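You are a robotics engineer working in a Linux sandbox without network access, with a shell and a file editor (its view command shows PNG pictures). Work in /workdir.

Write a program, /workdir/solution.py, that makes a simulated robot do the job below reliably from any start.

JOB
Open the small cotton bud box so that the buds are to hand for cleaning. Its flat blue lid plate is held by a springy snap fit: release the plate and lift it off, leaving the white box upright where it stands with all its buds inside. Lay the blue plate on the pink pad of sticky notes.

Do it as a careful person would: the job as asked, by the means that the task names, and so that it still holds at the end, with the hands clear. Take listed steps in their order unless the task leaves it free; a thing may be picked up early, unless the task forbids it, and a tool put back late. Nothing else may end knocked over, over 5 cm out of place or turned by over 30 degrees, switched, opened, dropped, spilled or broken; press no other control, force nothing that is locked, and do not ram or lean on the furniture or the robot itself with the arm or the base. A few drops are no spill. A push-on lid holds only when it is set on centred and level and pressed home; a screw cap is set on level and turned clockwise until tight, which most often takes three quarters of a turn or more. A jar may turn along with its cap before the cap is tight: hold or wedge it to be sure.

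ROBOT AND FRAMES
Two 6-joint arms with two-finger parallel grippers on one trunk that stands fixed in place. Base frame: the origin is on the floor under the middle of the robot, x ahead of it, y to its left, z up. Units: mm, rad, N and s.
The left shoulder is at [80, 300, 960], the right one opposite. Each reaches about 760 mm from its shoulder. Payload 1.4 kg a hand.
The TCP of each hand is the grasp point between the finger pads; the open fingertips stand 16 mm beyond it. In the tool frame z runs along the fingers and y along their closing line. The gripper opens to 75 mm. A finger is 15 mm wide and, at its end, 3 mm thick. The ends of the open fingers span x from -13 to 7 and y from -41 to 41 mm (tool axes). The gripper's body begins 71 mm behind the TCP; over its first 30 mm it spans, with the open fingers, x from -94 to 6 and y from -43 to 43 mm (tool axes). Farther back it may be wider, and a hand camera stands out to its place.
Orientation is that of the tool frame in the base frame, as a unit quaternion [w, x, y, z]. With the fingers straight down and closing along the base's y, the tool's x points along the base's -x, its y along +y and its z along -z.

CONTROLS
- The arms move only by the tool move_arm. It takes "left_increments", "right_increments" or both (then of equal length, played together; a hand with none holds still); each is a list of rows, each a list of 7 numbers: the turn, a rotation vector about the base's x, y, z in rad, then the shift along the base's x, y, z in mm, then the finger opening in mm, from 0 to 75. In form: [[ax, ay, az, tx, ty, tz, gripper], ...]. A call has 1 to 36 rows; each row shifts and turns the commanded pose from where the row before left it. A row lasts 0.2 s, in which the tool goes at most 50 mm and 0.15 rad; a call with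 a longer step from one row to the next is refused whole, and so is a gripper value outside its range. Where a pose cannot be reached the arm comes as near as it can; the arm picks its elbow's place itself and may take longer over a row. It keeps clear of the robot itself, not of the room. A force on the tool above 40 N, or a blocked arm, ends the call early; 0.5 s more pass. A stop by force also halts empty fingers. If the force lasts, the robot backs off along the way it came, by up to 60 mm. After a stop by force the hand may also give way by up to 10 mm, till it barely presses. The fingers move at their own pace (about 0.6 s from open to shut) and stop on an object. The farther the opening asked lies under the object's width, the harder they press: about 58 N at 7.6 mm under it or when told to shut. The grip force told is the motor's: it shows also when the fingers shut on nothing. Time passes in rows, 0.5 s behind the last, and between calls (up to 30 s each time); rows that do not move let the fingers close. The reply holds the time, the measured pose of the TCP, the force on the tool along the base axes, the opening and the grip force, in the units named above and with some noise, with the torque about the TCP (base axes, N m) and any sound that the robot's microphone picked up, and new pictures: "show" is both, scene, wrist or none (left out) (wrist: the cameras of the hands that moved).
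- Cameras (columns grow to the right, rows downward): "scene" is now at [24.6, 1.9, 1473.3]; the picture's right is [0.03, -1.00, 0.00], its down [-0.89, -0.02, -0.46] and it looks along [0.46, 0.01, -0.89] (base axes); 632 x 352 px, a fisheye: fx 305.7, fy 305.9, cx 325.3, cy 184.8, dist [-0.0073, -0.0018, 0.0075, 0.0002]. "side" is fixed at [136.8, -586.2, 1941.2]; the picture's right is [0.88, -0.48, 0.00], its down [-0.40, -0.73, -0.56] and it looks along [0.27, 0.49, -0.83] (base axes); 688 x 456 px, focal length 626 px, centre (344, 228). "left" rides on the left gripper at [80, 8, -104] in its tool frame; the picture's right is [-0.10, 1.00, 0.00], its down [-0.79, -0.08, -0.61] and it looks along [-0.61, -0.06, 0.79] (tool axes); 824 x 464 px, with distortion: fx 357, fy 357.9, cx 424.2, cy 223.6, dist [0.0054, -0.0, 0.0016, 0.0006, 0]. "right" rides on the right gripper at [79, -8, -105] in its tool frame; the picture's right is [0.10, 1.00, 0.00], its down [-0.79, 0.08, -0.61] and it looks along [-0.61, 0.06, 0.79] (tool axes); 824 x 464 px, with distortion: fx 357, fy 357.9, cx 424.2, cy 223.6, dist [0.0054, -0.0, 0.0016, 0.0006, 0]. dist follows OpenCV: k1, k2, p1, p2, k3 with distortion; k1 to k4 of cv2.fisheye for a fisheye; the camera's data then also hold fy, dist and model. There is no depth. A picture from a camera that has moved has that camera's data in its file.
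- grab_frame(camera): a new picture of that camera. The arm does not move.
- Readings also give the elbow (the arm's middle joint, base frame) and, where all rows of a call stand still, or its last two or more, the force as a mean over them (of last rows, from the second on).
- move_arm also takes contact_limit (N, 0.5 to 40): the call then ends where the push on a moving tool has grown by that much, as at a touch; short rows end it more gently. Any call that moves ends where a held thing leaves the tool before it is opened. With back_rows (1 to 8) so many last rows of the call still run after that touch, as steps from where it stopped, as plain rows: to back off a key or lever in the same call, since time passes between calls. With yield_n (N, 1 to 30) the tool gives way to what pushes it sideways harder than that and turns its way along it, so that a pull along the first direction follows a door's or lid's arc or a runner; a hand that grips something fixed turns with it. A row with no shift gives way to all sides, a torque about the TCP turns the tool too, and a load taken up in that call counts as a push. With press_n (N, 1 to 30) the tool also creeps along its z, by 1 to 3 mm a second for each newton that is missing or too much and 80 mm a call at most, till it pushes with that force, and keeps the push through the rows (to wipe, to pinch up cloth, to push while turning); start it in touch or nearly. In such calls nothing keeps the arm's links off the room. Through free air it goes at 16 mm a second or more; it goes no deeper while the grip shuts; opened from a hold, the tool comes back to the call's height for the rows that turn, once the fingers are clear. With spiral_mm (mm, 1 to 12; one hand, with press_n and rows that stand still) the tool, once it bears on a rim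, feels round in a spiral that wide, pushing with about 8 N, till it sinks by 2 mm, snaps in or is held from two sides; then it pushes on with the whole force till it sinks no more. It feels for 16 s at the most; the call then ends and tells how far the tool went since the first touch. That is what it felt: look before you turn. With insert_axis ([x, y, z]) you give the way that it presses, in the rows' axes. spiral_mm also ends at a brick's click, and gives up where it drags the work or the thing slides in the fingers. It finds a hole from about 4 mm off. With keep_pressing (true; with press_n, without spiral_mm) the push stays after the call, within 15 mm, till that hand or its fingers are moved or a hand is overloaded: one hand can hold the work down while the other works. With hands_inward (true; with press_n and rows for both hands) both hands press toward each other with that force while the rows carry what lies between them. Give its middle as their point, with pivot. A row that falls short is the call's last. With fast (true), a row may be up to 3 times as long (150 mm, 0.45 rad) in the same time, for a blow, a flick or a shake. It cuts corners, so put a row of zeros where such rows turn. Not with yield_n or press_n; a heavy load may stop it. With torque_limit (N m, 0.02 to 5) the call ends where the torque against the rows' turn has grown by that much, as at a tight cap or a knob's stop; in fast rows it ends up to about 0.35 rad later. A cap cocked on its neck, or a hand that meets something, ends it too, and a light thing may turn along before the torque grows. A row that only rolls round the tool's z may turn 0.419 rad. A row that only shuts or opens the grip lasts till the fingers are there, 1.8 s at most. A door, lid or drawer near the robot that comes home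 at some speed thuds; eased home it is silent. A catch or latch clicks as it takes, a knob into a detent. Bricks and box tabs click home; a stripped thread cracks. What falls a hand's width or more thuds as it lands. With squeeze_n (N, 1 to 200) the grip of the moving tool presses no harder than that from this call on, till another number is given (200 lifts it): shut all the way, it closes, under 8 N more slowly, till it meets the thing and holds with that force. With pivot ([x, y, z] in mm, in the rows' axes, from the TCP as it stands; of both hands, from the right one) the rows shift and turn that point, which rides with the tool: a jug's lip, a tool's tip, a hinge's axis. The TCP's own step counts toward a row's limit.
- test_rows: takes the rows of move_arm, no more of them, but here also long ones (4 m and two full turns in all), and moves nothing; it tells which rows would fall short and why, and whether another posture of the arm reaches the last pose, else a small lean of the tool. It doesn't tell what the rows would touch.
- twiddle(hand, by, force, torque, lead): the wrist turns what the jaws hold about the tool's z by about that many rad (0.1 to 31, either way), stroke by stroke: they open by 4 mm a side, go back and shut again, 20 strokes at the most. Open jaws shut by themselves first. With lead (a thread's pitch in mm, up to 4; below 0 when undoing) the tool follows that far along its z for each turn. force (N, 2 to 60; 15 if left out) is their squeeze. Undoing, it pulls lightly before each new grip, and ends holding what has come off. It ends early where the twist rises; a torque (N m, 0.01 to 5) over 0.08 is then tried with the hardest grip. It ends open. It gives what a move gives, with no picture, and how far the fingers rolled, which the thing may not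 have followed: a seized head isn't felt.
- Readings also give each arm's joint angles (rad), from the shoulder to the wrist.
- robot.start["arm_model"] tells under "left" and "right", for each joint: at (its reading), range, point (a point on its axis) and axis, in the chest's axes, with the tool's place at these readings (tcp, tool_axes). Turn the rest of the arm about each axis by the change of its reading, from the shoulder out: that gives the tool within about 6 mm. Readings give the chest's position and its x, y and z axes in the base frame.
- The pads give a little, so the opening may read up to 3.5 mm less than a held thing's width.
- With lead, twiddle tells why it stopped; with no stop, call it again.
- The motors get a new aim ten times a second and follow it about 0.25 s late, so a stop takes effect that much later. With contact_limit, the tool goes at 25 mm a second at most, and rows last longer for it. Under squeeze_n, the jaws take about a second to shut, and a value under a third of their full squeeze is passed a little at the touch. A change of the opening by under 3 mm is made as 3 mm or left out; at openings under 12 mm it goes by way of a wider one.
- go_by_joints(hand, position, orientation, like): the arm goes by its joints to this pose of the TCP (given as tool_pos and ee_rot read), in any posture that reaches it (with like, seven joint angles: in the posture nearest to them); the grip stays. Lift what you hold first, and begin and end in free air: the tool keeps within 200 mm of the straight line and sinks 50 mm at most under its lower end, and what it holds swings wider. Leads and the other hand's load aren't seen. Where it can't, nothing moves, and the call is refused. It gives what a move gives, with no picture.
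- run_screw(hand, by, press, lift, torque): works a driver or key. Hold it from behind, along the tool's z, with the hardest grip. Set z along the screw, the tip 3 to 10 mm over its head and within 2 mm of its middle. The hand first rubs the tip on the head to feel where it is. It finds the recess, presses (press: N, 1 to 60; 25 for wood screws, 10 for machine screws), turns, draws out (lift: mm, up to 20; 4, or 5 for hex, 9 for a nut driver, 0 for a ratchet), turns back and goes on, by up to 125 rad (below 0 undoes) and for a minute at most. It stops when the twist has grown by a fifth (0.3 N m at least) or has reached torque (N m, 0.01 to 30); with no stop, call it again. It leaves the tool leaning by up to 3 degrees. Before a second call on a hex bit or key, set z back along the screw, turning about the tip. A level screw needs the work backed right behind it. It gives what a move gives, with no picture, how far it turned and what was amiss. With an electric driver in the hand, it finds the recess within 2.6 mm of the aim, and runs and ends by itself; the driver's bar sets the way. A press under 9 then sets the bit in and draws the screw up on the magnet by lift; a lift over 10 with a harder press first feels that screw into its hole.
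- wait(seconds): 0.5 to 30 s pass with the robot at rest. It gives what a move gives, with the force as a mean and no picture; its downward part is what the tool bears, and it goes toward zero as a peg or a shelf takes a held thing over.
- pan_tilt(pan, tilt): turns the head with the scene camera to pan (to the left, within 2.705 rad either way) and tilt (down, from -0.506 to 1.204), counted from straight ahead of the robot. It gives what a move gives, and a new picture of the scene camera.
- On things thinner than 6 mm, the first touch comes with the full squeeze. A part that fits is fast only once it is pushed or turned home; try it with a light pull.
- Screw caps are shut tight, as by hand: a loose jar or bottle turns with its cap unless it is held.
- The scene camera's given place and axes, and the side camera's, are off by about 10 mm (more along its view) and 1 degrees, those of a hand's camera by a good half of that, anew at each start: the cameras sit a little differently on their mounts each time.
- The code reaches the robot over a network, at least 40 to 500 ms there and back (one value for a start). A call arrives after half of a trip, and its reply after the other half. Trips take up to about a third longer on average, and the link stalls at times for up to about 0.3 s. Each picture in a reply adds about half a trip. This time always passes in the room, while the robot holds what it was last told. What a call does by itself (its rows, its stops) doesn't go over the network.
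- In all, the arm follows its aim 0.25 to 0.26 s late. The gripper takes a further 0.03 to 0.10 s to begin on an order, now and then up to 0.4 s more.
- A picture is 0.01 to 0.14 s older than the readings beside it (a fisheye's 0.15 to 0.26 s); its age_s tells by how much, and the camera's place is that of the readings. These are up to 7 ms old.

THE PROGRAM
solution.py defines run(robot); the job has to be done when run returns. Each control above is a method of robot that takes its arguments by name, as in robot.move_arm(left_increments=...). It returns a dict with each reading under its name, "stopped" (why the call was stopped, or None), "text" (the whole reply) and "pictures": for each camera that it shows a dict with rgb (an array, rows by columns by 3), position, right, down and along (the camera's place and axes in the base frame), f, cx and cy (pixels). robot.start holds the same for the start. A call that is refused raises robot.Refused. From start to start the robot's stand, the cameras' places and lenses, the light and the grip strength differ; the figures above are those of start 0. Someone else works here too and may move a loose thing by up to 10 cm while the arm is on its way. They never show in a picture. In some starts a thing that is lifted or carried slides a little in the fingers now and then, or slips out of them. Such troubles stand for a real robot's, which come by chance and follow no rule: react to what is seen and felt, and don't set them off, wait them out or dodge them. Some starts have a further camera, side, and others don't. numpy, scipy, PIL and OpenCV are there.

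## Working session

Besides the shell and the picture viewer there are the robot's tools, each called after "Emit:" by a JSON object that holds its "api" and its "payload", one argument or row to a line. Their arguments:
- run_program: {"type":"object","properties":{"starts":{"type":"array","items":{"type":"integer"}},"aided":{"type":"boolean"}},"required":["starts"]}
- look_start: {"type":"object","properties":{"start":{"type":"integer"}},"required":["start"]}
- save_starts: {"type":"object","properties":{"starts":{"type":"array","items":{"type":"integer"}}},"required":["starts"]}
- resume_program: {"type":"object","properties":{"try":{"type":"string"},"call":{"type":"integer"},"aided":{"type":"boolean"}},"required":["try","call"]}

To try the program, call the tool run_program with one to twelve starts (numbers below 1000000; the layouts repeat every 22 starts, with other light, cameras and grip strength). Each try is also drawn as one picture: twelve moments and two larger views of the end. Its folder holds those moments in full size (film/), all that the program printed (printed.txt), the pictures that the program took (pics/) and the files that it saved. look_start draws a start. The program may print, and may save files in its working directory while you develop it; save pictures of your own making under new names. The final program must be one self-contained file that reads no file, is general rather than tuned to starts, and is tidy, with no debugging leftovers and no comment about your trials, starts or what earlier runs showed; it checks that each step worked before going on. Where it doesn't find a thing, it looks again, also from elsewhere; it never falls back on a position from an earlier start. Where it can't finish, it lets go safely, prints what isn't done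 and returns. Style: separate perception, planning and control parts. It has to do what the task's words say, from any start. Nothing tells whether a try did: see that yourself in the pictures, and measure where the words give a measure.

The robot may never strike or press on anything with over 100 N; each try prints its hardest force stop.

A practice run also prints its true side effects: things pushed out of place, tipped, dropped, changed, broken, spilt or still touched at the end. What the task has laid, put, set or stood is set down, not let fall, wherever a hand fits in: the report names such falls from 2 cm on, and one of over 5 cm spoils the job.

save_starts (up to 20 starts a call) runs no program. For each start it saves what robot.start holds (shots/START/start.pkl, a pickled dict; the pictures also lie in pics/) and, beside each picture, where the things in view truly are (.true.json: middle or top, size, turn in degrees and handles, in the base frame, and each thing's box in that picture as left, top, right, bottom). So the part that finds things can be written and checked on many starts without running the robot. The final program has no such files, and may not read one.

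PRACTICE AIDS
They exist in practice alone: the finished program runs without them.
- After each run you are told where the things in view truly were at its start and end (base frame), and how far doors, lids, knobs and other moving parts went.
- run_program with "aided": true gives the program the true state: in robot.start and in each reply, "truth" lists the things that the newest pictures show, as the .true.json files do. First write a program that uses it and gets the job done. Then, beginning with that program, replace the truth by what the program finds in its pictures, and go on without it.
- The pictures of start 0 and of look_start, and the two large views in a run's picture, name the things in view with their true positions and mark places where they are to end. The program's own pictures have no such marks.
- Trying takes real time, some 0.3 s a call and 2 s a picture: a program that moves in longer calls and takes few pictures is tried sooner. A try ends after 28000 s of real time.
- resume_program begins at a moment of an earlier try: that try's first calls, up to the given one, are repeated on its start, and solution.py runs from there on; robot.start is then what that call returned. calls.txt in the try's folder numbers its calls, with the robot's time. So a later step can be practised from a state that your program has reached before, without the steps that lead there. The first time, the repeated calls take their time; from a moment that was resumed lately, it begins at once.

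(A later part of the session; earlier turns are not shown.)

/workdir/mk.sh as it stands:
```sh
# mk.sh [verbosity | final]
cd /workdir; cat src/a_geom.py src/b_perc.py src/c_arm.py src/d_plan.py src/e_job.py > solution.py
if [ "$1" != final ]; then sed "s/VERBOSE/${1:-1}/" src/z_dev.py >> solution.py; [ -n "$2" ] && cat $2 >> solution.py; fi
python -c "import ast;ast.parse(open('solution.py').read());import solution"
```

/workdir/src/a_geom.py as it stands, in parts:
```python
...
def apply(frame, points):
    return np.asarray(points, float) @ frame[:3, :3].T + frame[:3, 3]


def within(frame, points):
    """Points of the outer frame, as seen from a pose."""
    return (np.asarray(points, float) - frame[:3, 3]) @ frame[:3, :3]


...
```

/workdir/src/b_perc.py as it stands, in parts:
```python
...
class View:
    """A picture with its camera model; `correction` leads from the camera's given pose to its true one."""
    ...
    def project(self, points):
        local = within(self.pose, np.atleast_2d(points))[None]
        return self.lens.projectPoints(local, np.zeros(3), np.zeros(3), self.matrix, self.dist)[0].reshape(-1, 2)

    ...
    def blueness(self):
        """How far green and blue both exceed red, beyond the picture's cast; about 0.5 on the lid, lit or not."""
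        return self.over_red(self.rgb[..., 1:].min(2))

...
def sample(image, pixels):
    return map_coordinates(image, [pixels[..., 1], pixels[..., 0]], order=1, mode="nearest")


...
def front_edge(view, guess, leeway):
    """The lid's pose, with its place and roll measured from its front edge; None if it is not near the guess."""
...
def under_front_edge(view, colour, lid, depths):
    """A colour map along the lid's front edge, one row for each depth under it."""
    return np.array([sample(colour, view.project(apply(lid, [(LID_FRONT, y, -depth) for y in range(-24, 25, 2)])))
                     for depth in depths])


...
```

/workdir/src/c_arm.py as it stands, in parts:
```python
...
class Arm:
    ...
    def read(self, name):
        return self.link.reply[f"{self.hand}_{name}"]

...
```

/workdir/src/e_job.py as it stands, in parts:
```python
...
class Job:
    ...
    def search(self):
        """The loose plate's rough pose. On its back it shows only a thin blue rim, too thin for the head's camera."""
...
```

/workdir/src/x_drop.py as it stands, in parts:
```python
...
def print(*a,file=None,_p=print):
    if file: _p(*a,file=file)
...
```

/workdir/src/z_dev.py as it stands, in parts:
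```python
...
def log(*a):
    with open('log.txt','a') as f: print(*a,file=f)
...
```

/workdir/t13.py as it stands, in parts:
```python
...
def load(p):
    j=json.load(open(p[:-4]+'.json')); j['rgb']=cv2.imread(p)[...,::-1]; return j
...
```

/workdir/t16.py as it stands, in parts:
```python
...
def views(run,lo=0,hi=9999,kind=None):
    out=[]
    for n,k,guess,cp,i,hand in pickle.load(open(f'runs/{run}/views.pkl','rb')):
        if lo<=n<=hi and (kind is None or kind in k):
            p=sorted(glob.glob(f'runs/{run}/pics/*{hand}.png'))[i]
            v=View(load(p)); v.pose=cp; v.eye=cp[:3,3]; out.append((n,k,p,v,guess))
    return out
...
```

View /workdir/runs/053_start56/film.png

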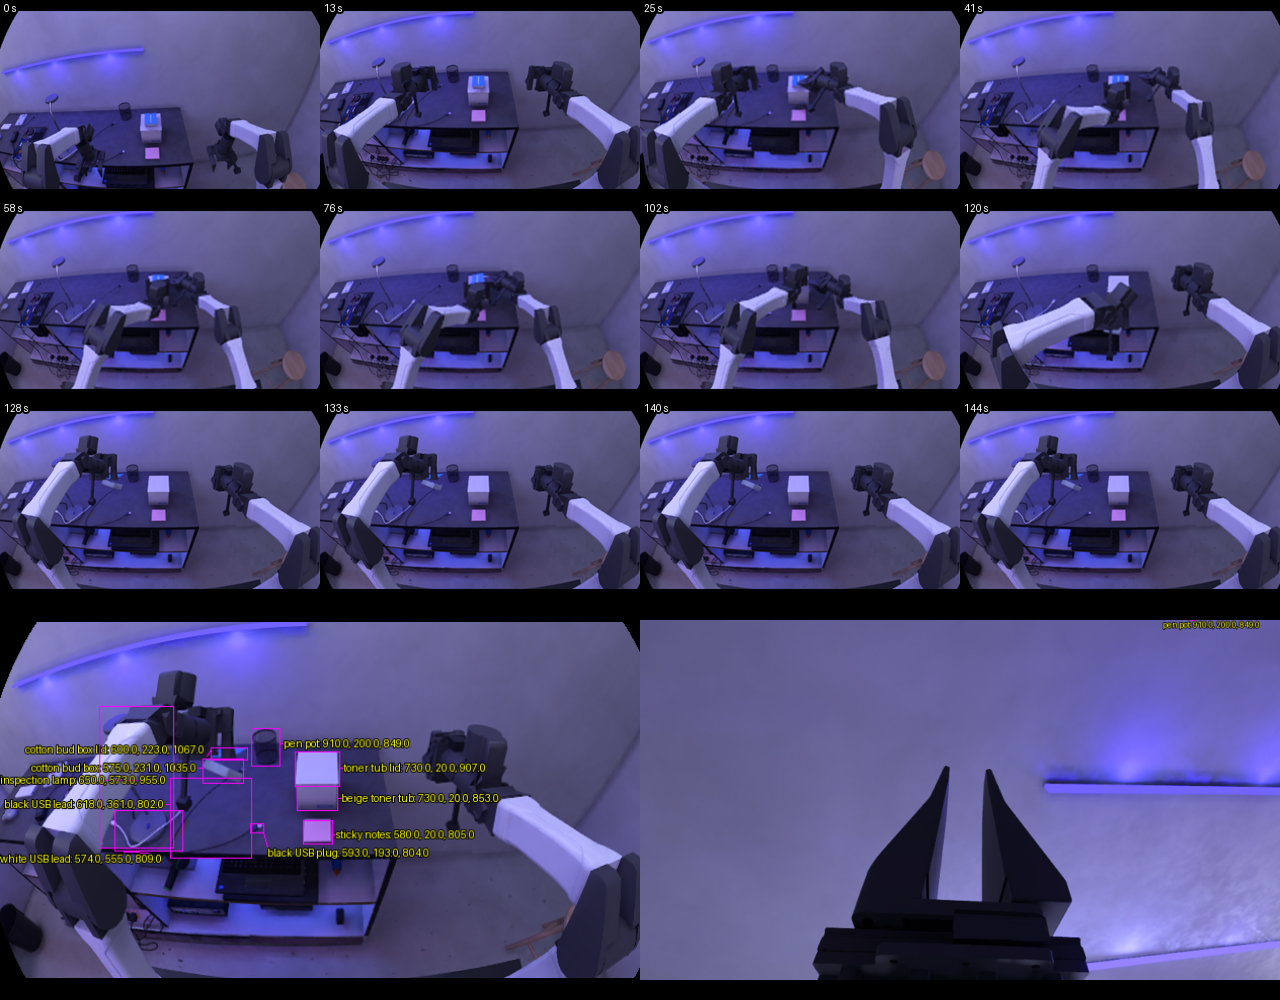

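```bash
cd /workdir && for d in runs/046_start* runs/051_start42 runs/053_start*; do echo -n "${d#runs/} "; awk '/== release/{p=1} p&&/ edge /{e=$0; if(!f){f=$0}} /underside/{u=$0; print f, "|", e, "|", u; f=""; p=0}' $d/log.txt | sed -E 's/edge #[0-9]+ t[0-9]+ moved//g; s/ +/ /g; s/\[ /[/g' | sed -E 's/tip \[[^]]*\] \[[^]]*\] \|/|/' ; done; python - <<'EOF'
from PIL import Image
import re,glob
def shots(d):
    L=open(d+'/log.txt').read().splitlines()
    import pickle
    V=pickle.load(open(d+'/views.pkl','rb'))
    i=next(i for i,l in enumerate(L) if 'underside' in l)
    n=int(re.search(r'#(\d+)',L[i-1]).group(1))
    k=next(v[4] for v in V if v[0]==n)
    ps=sorted(glob.glob(d+'/pics/*_left.png'))
    return ps[k-1],ps[k]
ds=['053_start46','053_start56','053_start53','053_start55']
W,H=620,300
m=Image.new('RGB',(2*W,len(ds)*H))
for r,d in enumerate(ds):
    for c,p in enumerate(shots('runs/'+d)):
        m.paste(Image.open(p).rotate(180).crop((220,190,600,374)).resize((W,H),Image.LANCZOS),(c*W,r*H))
m.save('m0.png')
EOF
```

```text
046_start22  [4.1 5.2 7.4] roll -8.2 | [1.9 -0.4 0.4] roll -7.9 tip [-29.8 1. -7.5] [15.7 0. 0.3] | underside True 0.20
046_start23  [1.2 5.7 6.4] roll -9.8 | [-2.3 -2.4 -1.5] roll -3.5 tip [-25.7 0.5 0.1] [15. -0.2 -0.7] | underside True 0.18
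046_start24  [2.6 2.9 7. ] roll -12.2 | [0.1 0.6 0.7] roll -11.6 tip [-27.3 -0.5 -8.5] [15.6 -0.3 -0.4] | underside True 0.17
046_start25  [4.1 4.8 2.6] roll -5.0 | [0.9 -0.3 0.3] roll -4.8 tip [-29. 0. -8.3] [15.4 -0.4 0. ] | underside True 0.16
046_start26  [3. 2.1 7.6] roll -5.1 | [-0.2 0.5 0.2] roll 2.0 tip [-27.1 -0.5 -6.2] [15.1 -0.3 -0.6] | underside True 0.19
046_start27  [0.8 2.8 4.4] roll -7.4 | [-0.5 -0.9 -2.5] roll -6.9 tip [-26.9 -0.5 -6. ] [15.8 -0.1 -0.4] | underside True 0.17
046_start28  [1.5 3.9 6.7] roll -10.4 | [1.9 -2.7 -0.8] roll -9.4 tip [-29.1 0.5 -6.9] [15.4 -0.2 -1. ] | underside True 0.16
046_start29  [1.1 5.2 6.8] roll -9.0 | [-1.3 1.3 0. ] roll -8.4 tip [-28. -0.8 -9.7] [16.4 -0. -0.3] | underside True 0.19
046_start30  [1.8 3.4 2.3] roll -2.9 | [0.1 -1. 0.3] roll -2.7 tip [-26.8 -0.1 -8.8] [15.2 0.1 0.3] | underside True 0.19
046_start31  [2.3 5. 3. ] roll -4.6 | [1.1 -0.8 0.3] roll -4.2 tip [-29.1 -0.6 -7.8] [15.5 -0.2 -0.7] | underside True 0.17
046_start32  [2. 1.9 5.6] roll -7.6 | [0.5 -1.2 -0.8] roll -6.5 tip [-27.5 0. -6.5] [15.8 -0.5 -1.5] | underside True 0.20
046_start33  [3.1 3.9 5.9] roll -9.7 | [0.5 -0.4 0.3] roll -9.0 tip [-27. -0.5 -8.8] [16. -0.6 -0.5] | underside True 0.24
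051_start42  [1.6 3.8 3.6] roll -3.4 | [1.2 -1.4 0.3] roll -3.7 tip [-29. -0.2 -7.1] [15.4 -0.2 0.4] | underside True 0.15
053_start46  [3.8 2. 6.2] roll -11.2 | [-0.3 -1.3 -0.6] roll -9.7 tip [-29.1 0.4 -9.7] [15.9 -0.3 -1.4] | underside True 0.14
053_start47  [5.7 5. 4. ] roll -6.5 | [2.4 -2.4 -0. ] roll -6.9 tip [-29.4 0.1 -7.4] [15.4 -0.2 0.3] | underside True 0.16
053_start48  [4.2 0.1 6.1] roll -9.2 | [-1. -0.1 -0.2] roll -8.0 tip [-27.5 -0.2 -6.4] [15.7 -0.3 -0.7] | underside True 0.16
053_start49  [3.5 7.7 6.1] roll -11.1 | [-0.5 -0.3 0. ] roll -11.8 tip [-27.6 0.1 -8.1] [16.1 -0.2 0.4] | underside True 0.22
053_start50  [0.9 3.3 6.5] roll -10.9 | [1.3 -1.8 0.8] roll -9.9 tip [-29.1 0.1 -7.1] [15.4 -0.4 -1.4] | underside True 0.20
053_start51  [1.5 3.9 6.9] roll -8.2 | [1.1 0.1 0.9] roll -6.5 tip [-29.2 -0.2 -9.5] [16.4 0.2 -0.1] | underside True 0.22
053_start52  [2. 3.9 6.5] roll -10.6 | [3. -1.5 0.4] roll -9.4 tip [-30.6 0.5 -9.3] [15. -0.4 -0.8] | underside True 0.17
053_start53  [1.6 3.2 6.8] roll -11.3 | [2. -2.5 2.3] roll -8.5 tip [-29.4 -0.3 -9.1] [15.3 -0.9 -3.1] | underside True 0.25
053_start54  [1.6 2.1 6.7] roll -8.7 | [-0.1 0. 0.5] roll 0.8 tip [-27.7 -0.3 -8.1] [15.2 -0. -0.3] | underside True 0.19
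053_start55  [2. 3.5 8.1] roll -14.2 | [-0.5 -1.4 -0.5] roll -13.2 tip [-26.1 -0.3 -5.3] [15.6 -0.6 -1.2] | underside True 0.16
053_start56  [1.5 3.6 7. ] roll -12.1 | [-1. 0.4 -0.4] roll -11.0 tip [-29.1 0. -10.1] [16.3 -0.1 -0.4] | underside True 0.17
053_start57  [1.4 2.8 6.8] roll -11.4 | [2.9 -2.5 -0.1] roll -10.1 tip [-31.5 -0.2 -6.2] [15.7 -0.5 -1.6] | underside True 0.18
```

View /workdir/m0.png

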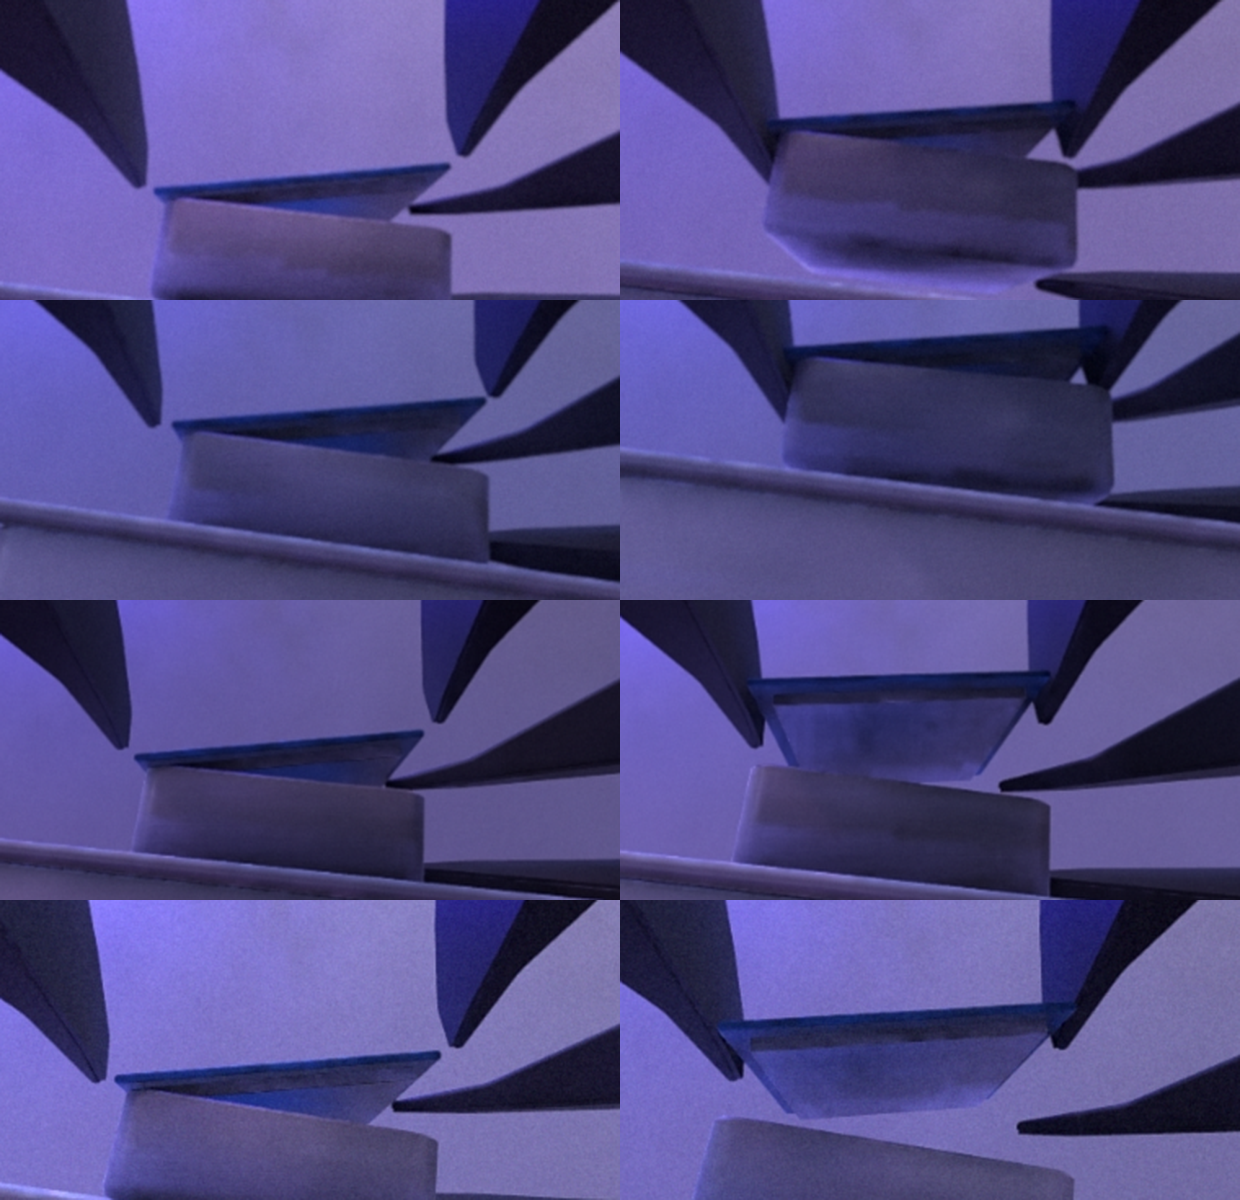

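```bash
cd /workdir && sh mk.sh final && cat > t38.py <<'EOF'
import sys,glob,re,json,pickle,numpy as np, solution as S
from PIL import Image
np.set_printoptions(precision=2,suppress=True,linewidth=190,floatmode='fixed')
def rd(p,m='r'):
    with open(p,m) as f: return f.read()
def views(d):
    L=rd(d+'/log.txt').splitlines(); V=pickle.loads(rd(d+'/views.pkl','rb'))
    for i,l in enumerate(L):
        if 'underside' not in l or ' edge ' not in L[i-1]: continue
        n=int(re.search(r'#(\d+)',L[i-1]).group(1))
        v=next(v for v in V if v[0]==n)
        if len(v)<6: continue
        ps=sorted(glob.glob(d+f'/pics/*_{v[5]}.png'))
        for k in (v[4],v[4]+1,v[4]-1):
            if k>=len(ps): continue
            j=json.loads(rd(ps[k][:-4]+'.json')); j['rgb']=np.array(Image.open(ps[k]).convert('RGB'))
            w=S.View(j); w.pose=v[3]; w.eye=v[3][:3,3]
            f=S.front_edge(w,v[2],15)
            if f is not None and np.linalg.norm(S.within(v[2],f[:3,3])-np.array(re.search(r'moved \[(.*?)\]',L[i-1]).group(1).split(),float))<0.6:
                yield w,f,l.strip(),ps[k]; break
if __name__=='__main__':
  for d in sorted(sum((glob.glob(f'runs/{a}') for a in sys.argv[1:]),[])):
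    try:
        for w,f,l,p in views(d):
            b=S.under_front_edge(w,w.blueness(),f,[2.5,3.5,5,6,7,8])
            th=lambda x:np.array([np.median(t) for t in np.array_split(x,4,axis=1)])
            print(d[5:],th(b[:2]),th(b[2:]),l.split()[1])
    except (OSError,StopIteration): pass
EOF
python t38.py '04[3-6]*' '05*' | cut -c1-100 | awk 'NR%1==0' | head -90
```

```text
043_start11 [0.12 0.16 0.22 0.18] [0.05 0.08 0.09 0.07] True
043_start12 [0.17 0.16 0.17 0.18] [0.07 0.10 0.11 0.08] True
043_start13 [0.12 0.14 0.15 0.18] [0.04 0.07 0.08 0.05] True
043_start14 [0.17 0.12 0.17 0.18] [0.04 0.07 0.07 0.06] True
043_start15 [0.16 0.13 0.13 0.15] [0.06 0.11 0.10 0.02] True
043_start16 [0.16 0.19 0.18 0.16] [0.04 0.07 0.08 0.07] True
044_start11 [0.15 0.16 0.19 0.19] [0.05 0.08 0.08 0.06] True
044_start12 [0.19 0.14 0.18 0.18] [0.06 0.11 0.11 0.09] True
044_start13 [0.14 0.14 0.14 0.16] [0.05 0.07 0.09 0.07] True
044_start15 [0.13 0.14 0.11 0.17] [0.04 0.09 0.10 0.08] True
045_start12 [0.20 0.14 0.15 0.18] [0.06 0.09 0.10 0.08] True
045_start15 [0.17 0.14 0.18 0.17] [0.05 0.07 0.07 0.06] True
045_start16 [0.22 0.24 0.24 0.25] [0.05 0.08 0.06 0.05] True
045_start17 [0.19 0.18 0.17 0.23] [0.04 0.07 0.09 0.08] True
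045_start18 [0.11 0.11 0.10 0.11] [0.06 0.08 0.08 0.06] True
045_start19 [0.14 0.13 0.15 0.22] [0.04 0.07 0.09 0.08] True
046_start22 [0.15 0.16 0.17 0.18] [0.04 0.08 0.09 0.08] True
046_start23 [0.14 0.12 0.16 0.19] [0.04 0.06 0.04 0.03] True
046_start24 [0.14 0.14 0.15 0.17] [0.05 0.09 0.10 0.07] True
046_start25 [0.11 0.10 0.12 0.14] [0.03 0.09 0.09 0.06] True
046_start26 [0.16 0.15 0.20 0.18] [0.09 0.18 0.13 0.06] True
046_start27 [0.12 0.14 0.14 0.19] [0.04 0.08 0.08 0.07] True
046_start28 [0.13 0.11 0.13 0.13] [0.04 0.06 0.07 0.08] True
046_start29 [0.16 0.15 0.17 0.18] [0.06 0.09 0.12 0.08] True
046_start30 [0.15 0.16 0.16 0.16] [0.06 0.11 0.10 0.08] True
046_start31 [0.12 0.12 0.12 0.13] [0.03 0.07 0.07 0.07] True
046_start32 [0.13 0.15 0.15 0.18] [0.04 0.05 0.07 0.06] True
046_start33 [0.18 0.19 0.20 0.20] [0.04 0.07 0.07 0.05] True
051_start42 [0.12 0.13 0.13 0.14] [0.04 0.09 0.09 0.07] True
053_start46 [0.10 0.13 0.14 0.13] [ 0.04  0.12  0.04 -0.01] True
053_start47 [0.12 0.14 0.14 0.15] [0.03 0.09 0.11 0.08] True
053_start48 [0.12 0.14 0.14 0.19] [0.05 0.09 0.11 0.07] True
053_start49 [0.20 0.17 0.17 0.18] [0.05 0.09 0.11 0.08] True
053_start50 [0.16 0.14 0.19 0.20] [0.05 0.08 0.09 0.07] True
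053_start51 [0.21 0.18 0.20 0.25] [0.04 0.08 0.08 0.07] True
053_start52 [0.10 0.14 0.13 0.11] [0.03 0.03 0.03 0.01] True
053_start53 [0.19 0.19 0.21 0.25] [0.05 0.07 0.08 0.06] True
053_start54 [0.16 0.16 0.17 0.20] [0.09 0.12 0.10 0.06] True
053_start55 [0.11 0.12 0.14 0.16] [0.03 0.06 0.09 0.08] True
053_start56 [0.15 0.15 0.18 0.14] [0.10 0.13 0.05 0.02] True
053_start57 [0.15 0.16 0.14 0.17] [0.04 0.08 0.11 0.09] True
```

```bash
cd /workdir && cat > t39.py <<'EOF'
from t38 import *
def brim(w,f,xs):
    b=w.blueness(); o=[]
    for side in (-1,1):
        v=[np.median(S.sample(b,w.project(S.apply(f,[(x,side*y,-1.5) for x in xs])))) for y in np.arange(29,34.1,0.5)]
        o.append(max(v))
    return np.array(o)
for d in sorted(sum((glob.glob(f'runs/{a}') for a in sys.argv[1:]),[])):
    try:
        for w,f,l,p in views(d):
            print(d[5:],brim(w,f,range(-38,-25)),brim(w,f,range(-30,-10)),brim(w,f,range(-20,10)),l.split()[1])
    except (OSError,StopIteration): pass
EOF
python t39.py '04[3-9]*' '05*' | cut -c1-100
```

```text
043_start11 [0.22 0.13] [0.07 0.14] [0.05 0.01] True
043_start12 [0.19 0.13] [0.09 0.13] [0.06 0.13] True
043_start13 [0.26 0.11] [0.09 0.13] [0.10 0.13] True
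043_start14 [0.21 0.12] [0.13 0.13] [0.09 0.14] True
043_start15 [0.13 0.02] [0.04 0.01] [0.04 0.02] True
043_start16 [0.13 0.15] [0.05 0.16] [0.05 0.14] True
044_start11 [0.16 0.13] [0.07 0.14] [0.05 0.08] True
044_start12 [0.22 0.13] [0.12 0.11] [0.09 0.12] True
044_start13 [0.16 0.11] [0.07 0.12] [0.06 0.13] True
044_start15 [0.19 0.14] [0.06 0.15] [0.07 0.07] True
045_start12 [0.12 0.11] [0.10 0.13] [0.07 0.14] True
045_start15 [0.10 0.14] [0.07 0.14] [0.07 0.12] True
045_start16 [0.23 0.18] [0.13 0.17] [0.06 0.16] True
045_start17 [0.36 0.16] [0.13 0.16] [0.08 0.16] True
045_start18 [0.20 0.11] [0.05 0.09] [0.05 0.10] True
045_start19 [0.32 0.16] [0.06 0.14] [0.05 0.14] True
046_start22 [0.20 0.11] [0.08 0.13] [0.06 0.12] True
046_start23 [0.09 0.09] [0.06 0.02] [0.05 0.01] True
046_start24 [0.26 0.12] [0.08 0.12] [0.07 0.13] True
046_start25 [0.16 0.13] [0.03 0.12] [0.04 0.11] True
046_start26 [0.25 0.11] [0.05 0.07] [0.03 0.00] True
046_start27 [0.20 0.23] [0.06 0.20] [0.06 0.16] True
046_start28 [0.12 0.16] [0.06 0.15] [0.05 0.12] True
046_start29 [0.26 0.08] [0.12 0.09] [0.09 0.10] True
046_start30 [0.18 0.12] [0.06 0.14] [0.05 0.15] True
046_start31 [0.17 0.19] [0.04 0.18] [0.04 0.16] True
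046_start32 [0.19 0.16] [0.06 0.15] [0.05 0.16] True
046_start33 [0.28 0.13] [0.10 0.12] [0.07 0.12] True
047_start22 [0.16 0.12] [0.04 0.13] [0.04 0.13] True
047_start23 [0.19 0.15] [0.07 0.14] [0.06 0.04] True
047_start24 [0.17 0.11] [0.08 0.12] [0.04 0.13] True
047_start26 [0.25 0.12] [0.14 0.11] [0.09 0.11] True
047_start27 [0.29 0.18] [0.07 0.18] [0.08 0.17] True
048_start24 [0.24 0.14] [0.12 0.11] [0.10 0.13] True
048_start26 [0.13 0.14] [0.09 0.05] [0.06 0.01] True
051_start42 [0.14 0.12] [0.03 0.11] [0.03 0.08] True
053_start46 [0.08 0.03] [ 0.03 -0.04] [ 0.03 -0.03] True
053_start47 [0.18 0.10] [0.07 0.11] [0.06 0.04] True
053_start48 [0.21 0.15] [0.08 0.16] [0.07 0.12] True
053_start49 [0.30 0.11] [0.09 0.12] [0.07 0.14] True
053_start50 [0.18 0.15] [0.07 0.16] [0.06 0.15] True
053_start51 [0.25 0.11] [0.14 0.13] [0.05 0.14] True
053_start52 [0.10 0.10] [0.04 0.10] [0.02 0.11] True
053_start53 [0.22 0.12] [0.11 0.14] [0.08 0.16] True
053_start54 [0.17 0.12] [0.08 0.11] [0.08 0.09] True
053_start55 [0.23 0.13] [0.06 0.12] [0.03 0.13] True
053_start56 [0.14 0.02] [0.06 0.02] [0.05 0.03] True
053_start57 [0.12 0.11] [0.06 0.14] [0.03 0.16] True
```

```bash
cd /workdir && cat > t40.py <<'EOF'
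from t38 import *
import cv2
rows=[]
for d in sorted(sum((glob.glob(f'runs/{a}') for a in sys.argv[1:]),[])):
    try:
        for w,f,l,p in views(d):
            ys,zs=np.meshgrid(np.arange(42,-42,-0.33),np.arange(-5,32,0.33))
            px=w.project(S.apply(f,np.c_[np.full(ys.size,-46.),ys.ravel(),-zs.ravel()])).reshape(*ys.shape,2).astype(np.float32)
            im=cv2.remap(w.rgb,px[...,0],px[...,1],cv2.INTER_LINEAR)
            im=np.clip(im*170/np.percentile(im.mean(2),80),0,255).astype(np.uint8).copy()
            cv2.putText(im,d[5:].replace('start',''),(90,110),0,0.45,(255,255,0),1)
            rows.append(im)
    except (OSError,StopIteration): pass
while len(rows)%5: rows.append(0*rows[0])
Image.fromarray(np.vstack([np.hstack(rows[i:i+5]) for i in range(0,len(rows),5)])).save('m0.png')
EOF
python t40.py '04[3-6]*' '05*'
```

```text
(no output)
```

View /workdir/m0.png

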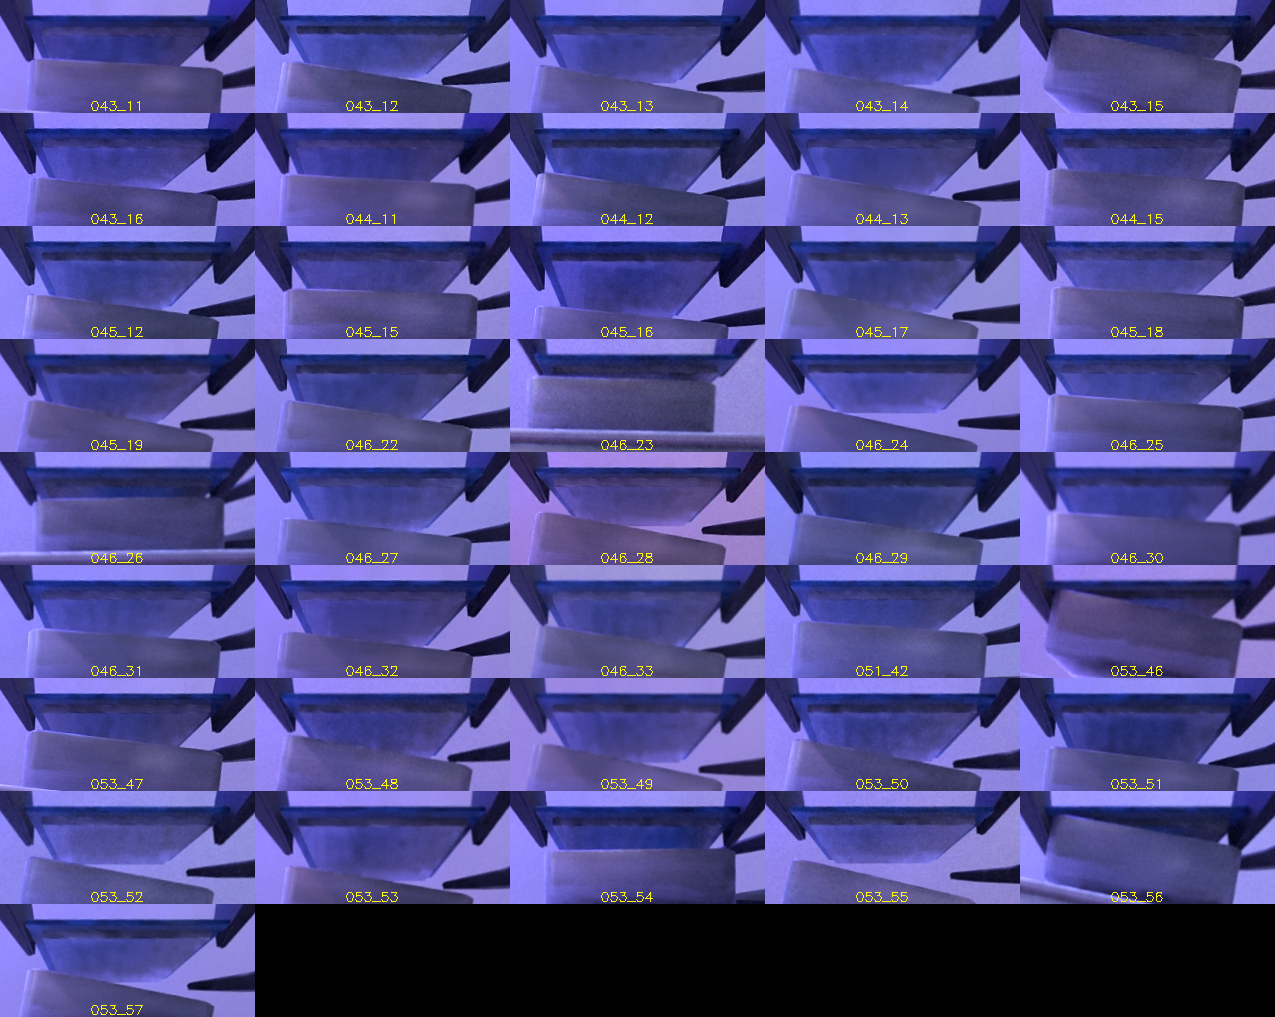

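```bash
cd /workdir && cat > t41.py <<'EOF'
from t38 import *
def strip(w,layer,f,ys,ds): return S.sample(layer,w.project(S.apply(f,[(-46,y,-d) for y in ys for d in ds]))).mean()
for d in sorted(sum((glob.glob(f'runs/{a}') for a in sys.argv[1:]),[])):
    try:
        for w,f,l,p in views(d):
            R=w.rgb[...,0]+12
            Y=[np.arange(-28,-19),np.arange(-4,5),np.arange(20,29)]
            band=np.array([strip(w,R,f,y,(3.5,4,4.5,5)) for y in Y]); face=np.array([strip(w,R,f,y,(0.75,1,1.25)) for y in Y])
            b=w.blueness()
            bb=np.array([strip(w,b,f,y,(3.5,4,4.5,5,5.5)) for y in Y])
            bo=np.array([strip(w,b,f,y,(2,2.5)) for y in Y])
            print(d[5:],band.round().astype(int),face.round().astype(int),np.log(band/face),'%.2f'%np.log(band[2]/band[1]),bb,bo)
    except (OSError,StopIteration): pass
EOF
python t41.py '04[3-6]*' '05*' | cut -c1-130
```

```text
043_start11 [38 44 51] [29 30 29] [0.26 0.41 0.54] 0.13 [0.11 0.07 0.08] [0.24 0.24 0.27]
043_start12 [43 49 46] [29 30 35] [0.38 0.50 0.27] -0.06 [0.12 0.09 0.08] [0.23 0.23 0.22]
043_start13 [49 51 51] [28 31 31] [0.55 0.48 0.52] 0.01 [0.10 0.07 0.06] [0.23 0.22 0.28]
043_start14 [57 63 60] [34 36 38] [0.52 0.55 0.48] -0.04 [0.10 0.06 0.07] [0.26 0.21 0.26]
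043_start15 [34 37 39] [24 26 28] [0.35 0.35 0.33] 0.03 [0.11 0.09 0.06] [0.25 0.19 0.18]
043_start16 [35 42 43] [21 23 24] [0.50 0.61 0.60] 0.03 [0.09 0.06 0.06] [0.27 0.25 0.25]
044_start11 [35 41 48] [26 26 27] [0.29 0.44 0.59] 0.17 [0.11 0.06 0.08] [0.26 0.22 0.26]
044_start12 [41 43 48] [29 34 36] [0.34 0.24 0.27] 0.11 [0.14 0.11 0.10] [0.26 0.23 0.24]
044_start13 [49 53 51] [28 34 34] [0.54 0.45 0.42] -0.03 [0.09 0.07 0.06] [0.21 0.21 0.24]
044_start15 [44 43 41] [27 27 31] [0.47 0.47 0.30] -0.05 [0.08 0.06 0.08] [0.21 0.21 0.22]
045_start12 [40 44 48] [26 34 33] [0.43 0.26 0.38] 0.10 [0.12 0.09 0.09] [0.27 0.22 0.23]
045_start15 [42 47 44] [25 26 30] [0.54 0.58 0.40] -0.05 [0.08 0.05 0.07] [0.21 0.22 0.24]
045_start16 [28 30 31] [22 24 24] [0.25 0.25 0.25] 0.03 [0.16 0.13 0.09] [0.29 0.30 0.30]
045_start17 [51 50 50] [33 34 35] [0.43 0.37 0.35] -0.00 [0.11 0.10 0.12] [0.32 0.22 0.31]
045_start18 [51 52 60] [26 32 30] [0.67 0.48 0.71] 0.15 [0.05 0.04 0.04] [0.18 0.19 0.20]
045_start19 [40 45 41] [26 28 27] [0.45 0.47 0.41] -0.09 [0.11 0.05 0.11] [0.29 0.19 0.30]
046_start22 [36 43 38] [24 26 28] [0.42 0.50 0.29] -0.12 [0.10 0.07 0.09] [0.24 0.24 0.25]
046_start23 [36 34 36] [22 22 26] [0.49 0.43 0.33] 0.06 [0.07 0.07 0.08] [0.16 0.19 0.24]
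046_start24 [43 43 44] [28 28 29] [0.46 0.44 0.43] 0.01 [0.08 0.09 0.08] [0.21 0.19 0.20]
046_start25 [42 50 52] [28 30 32] [0.40 0.52 0.50] 0.03 [0.08 0.05 0.04] [0.19 0.18 0.22]
046_start26 [37 40 46] [27 30 32] [0.31 0.30 0.36] 0.12 [0.13 0.10 0.09] [0.24 0.24 0.20]
046_start27 [56 53 57] [30 34 34] [0.62 0.46 0.51] 0.07 [0.09 0.07 0.06] [0.23 0.21 0.27]
046_start28 [52 60 61] [29 30 34] [0.60 0.68 0.59] 0.03 [0.07 0.05 0.06] [0.26 0.20 0.21]
046_start29 [37 34 33] [27 27 26] [0.34 0.24 0.24] -0.03 [0.08 0.09 0.10] [0.24 0.20 0.21]
046_start30 [41 47 52] [31 36 36] [0.29 0.25 0.35] 0.10 [0.10 0.09 0.08] [0.21 0.20 0.23]
046_start31 [46 48 48] [26 29 30] [0.57 0.51 0.48] 0.00 [0.07 0.06 0.05] [0.24 0.21 0.23]
046_start32 [44 49 54] [25 30 29] [0.56 0.49 0.63] 0.11 [0.09 0.04 0.07] [0.26 0.24 0.24]
046_start33 [72 84 81] [41 46 51] [0.57 0.60 0.46] -0.04 [0.09 0.06 0.08] [0.29 0.28 0.26]
051_start42 [50 53 60] [30 33 35] [0.52 0.47 0.54] 0.12 [0.10 0.07 0.06] [0.23 0.19 0.21]
053_start46 [35 37 79] [28 28 33] [0.23 0.29 0.87] 0.76 [ 0.08  0.08 -0.02] [0.13 0.17 0.16]
053_start47 [47 48 50] [32 35 35] [0.40 0.33 0.35] 0.03 [0.07 0.08 0.07] [0.22 0.20 0.22]
053_start48 [44 49 46] [29 32 34] [0.43 0.42 0.31] -0.07 [0.09 0.08 0.11] [0.18 0.20 0.26]
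053_start49 [58 57 64] [43 44 44] [0.30 0.27 0.38] 0.11 [0.13 0.10 0.09] [0.30 0.23 0.26]
053_start50 [39 41 43] [26 26 32] [0.40 0.46 0.28] 0.03 [0.09 0.09 0.10] [0.29 0.25 0.28]
053_start51 [34 35 38] [25 27 28] [0.33 0.26 0.31] 0.08 [0.12 0.10 0.09] [0.29 0.23 0.29]
053_start52 [48 52 56] [29 33 32] [0.52 0.45 0.57] 0.08 [0.07 0.05 0.03] [0.19 0.20 0.20]
053_start53 [35 44 39] [25 32 30] [0.34 0.34 0.29] -0.12 [0.12 0.08 0.11] [0.29 0.26 0.29]
053_start54 [30 31 34] [22 24 25] [0.30 0.27 0.32] 0.10 [0.10 0.10 0.08] [0.22 0.23 0.23]
053_start55 [51 46 52] [29 31 29] [0.57 0.39 0.58] 0.12 [0.06 0.08 0.09] [0.21 0.21 0.23]
053_start56 [28 28 68] [23 26 25] [0.20 0.07 0.99] 0.90 [0.14 0.12 0.02] [0.24 0.21 0.15]
053_start57 [45 44 53] [31 30 29] [0.36 0.39 0.62] 0.19 [0.10 0.09 0.08] [0.23 0.22 0.22]
```

```bash
cd /workdir && cat > t42.py <<'EOF'
from t38 import *
def side(w,f,s,xs):
    R=np.log(w.rgb[...,0]+12)
    prof=np.array([np.median(S.sample(R,w.project(S.apply(f,[(x,s*y,-1.5) for x in xs])))) for y in np.arange(30,38.1,0.5)])
    return prof
for d in sorted(sum((glob.glob(f'runs/{a}') for a in sys.argv[1:]),[])):
    try:
        for w,f,l,p in views(d):
            o=[]
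            for xs in (range(-30,-19),range(-26,-13),range(-20,-5)):
                r=[]
                for s in (-1,1):
                    pr=side(w,f,s,xs); r.append(np.abs(pr[4:]-pr[:-4]).max())
                o.append(np.array(r))
            print(d[5:],*o)
    except (OSError,StopIteration): pass
EOF
python t42.py '04[3-9]*' '05*' | cut -c1-130
```

```text
043_start11 [1.23 1.34] [1.79 1.48] [0.88 1.10]
043_start12 [1.53 0.96] [1.62 1.25] [0.96 1.12]
043_start13 [0.89 0.80] [1.73 1.46] [0.90 1.30]
043_start14 [1.48 0.81] [1.65 1.12] [0.87 0.98]
043_start15 [1.58 0.92] [1.77 0.45] [0.98 0.03]
043_start16 [1.14 0.73] [1.74 1.56] [1.37 1.55]
044_start11 [1.17 1.23] [1.86 1.28] [0.85 1.06]
044_start12 [0.71 0.68] [1.50 1.35] [1.20 1.34]
044_start13 [1.59 0.71] [1.67 1.31] [0.96 1.30]
044_start15 [1.63 1.33] [1.78 1.53] [0.83 1.49]
045_start12 [1.19 0.73] [1.55 1.42] [1.13 1.24]
045_start15 [1.62 1.34] [1.62 1.44] [0.81 1.48]
045_start16 [0.86 0.58] [1.37 1.23] [1.19 1.58]
045_start17 [0.71 0.72] [1.89 1.35] [1.00 1.19]
045_start18 [1.28 1.06] [1.51 1.41] [0.72 1.38]
045_start19 [0.86 0.70] [1.77 0.93] [0.87 1.03]
046_start22 [1.65 0.70] [1.65 1.03] [1.05 1.10]
046_start23 [0.65 0.18] [0.54 0.12] [0.55 0.11]
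046_start24 [0.61 0.88] [1.53 1.59] [0.87 1.54]
046_start25 [1.65 1.49] [1.74 1.55] [0.81 1.22]
046_start26 [1.00 0.72] [0.32 1.01] [0.05 0.85]
046_start27 [1.46 0.79] [1.73 1.02] [0.90 0.95]
046_start28 [1.61 1.35] [1.67 1.44] [1.43 0.66]
046_start29 [0.62 0.76] [1.48 1.52] [1.56 1.67]
046_start30 [0.59 0.72] [1.56 1.27] [1.22 1.14]
046_start31 [1.57 0.59] [1.62 1.05] [0.65 0.98]
046_start32 [1.73 1.00] [1.63 0.93] [0.86 1.08]
046_start33 [0.59 0.65] [1.71 1.23] [0.95 1.25]
047_start22 [1.56 0.72] [1.63 1.07] [0.97 0.82]
047_start23 [1.51 1.03] [1.48 1.13] [0.97 0.76]
047_start24 [1.37 0.96] [1.57 1.58] [0.82 1.58]
047_start26 [0.98 0.55] [1.53 1.23] [0.96 1.41]
047_start27 [0.77 0.55] [1.76 1.51] [1.43 1.28]
048_start24 [0.66 0.68] [1.20 1.38] [0.96 1.39]
048_start26 [0.72 0.99] [0.10 1.05] [0.04 0.97]
051_start42 [1.81 1.29] [1.69 1.20] [0.70 0.87]
053_start46 [1.74 0.79] [1.72 0.57] [0.73 0.11]
053_start47 [1.84 1.45] [1.78 1.41] [0.96 0.83]
053_start48 [1.47 1.04] [1.50 1.48] [0.88 1.06]
053_start49 [0.65 1.00] [1.43 1.30] [0.91 1.03]
053_start50 [1.43 0.69] [1.51 0.71] [0.88 0.83]
053_start51 [0.88 0.75] [0.86 1.06] [1.45 1.31]
053_start52 [1.52 1.14] [1.63 1.31] [0.65 1.15]
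053_start53 [1.46 0.69] [1.47 1.17] [0.95 1.40]
053_start54 [0.95 1.16] [1.85 1.56] [1.62 1.24]
053_start55 [1.73 0.91] [1.55 1.17] [0.63 1.10]
053_start56 [1.71 0.41] [1.48 0.62] [0.05 0.12]
053_start57 [1.58 0.84] [0.64 0.84] [0.59 0.83]
```

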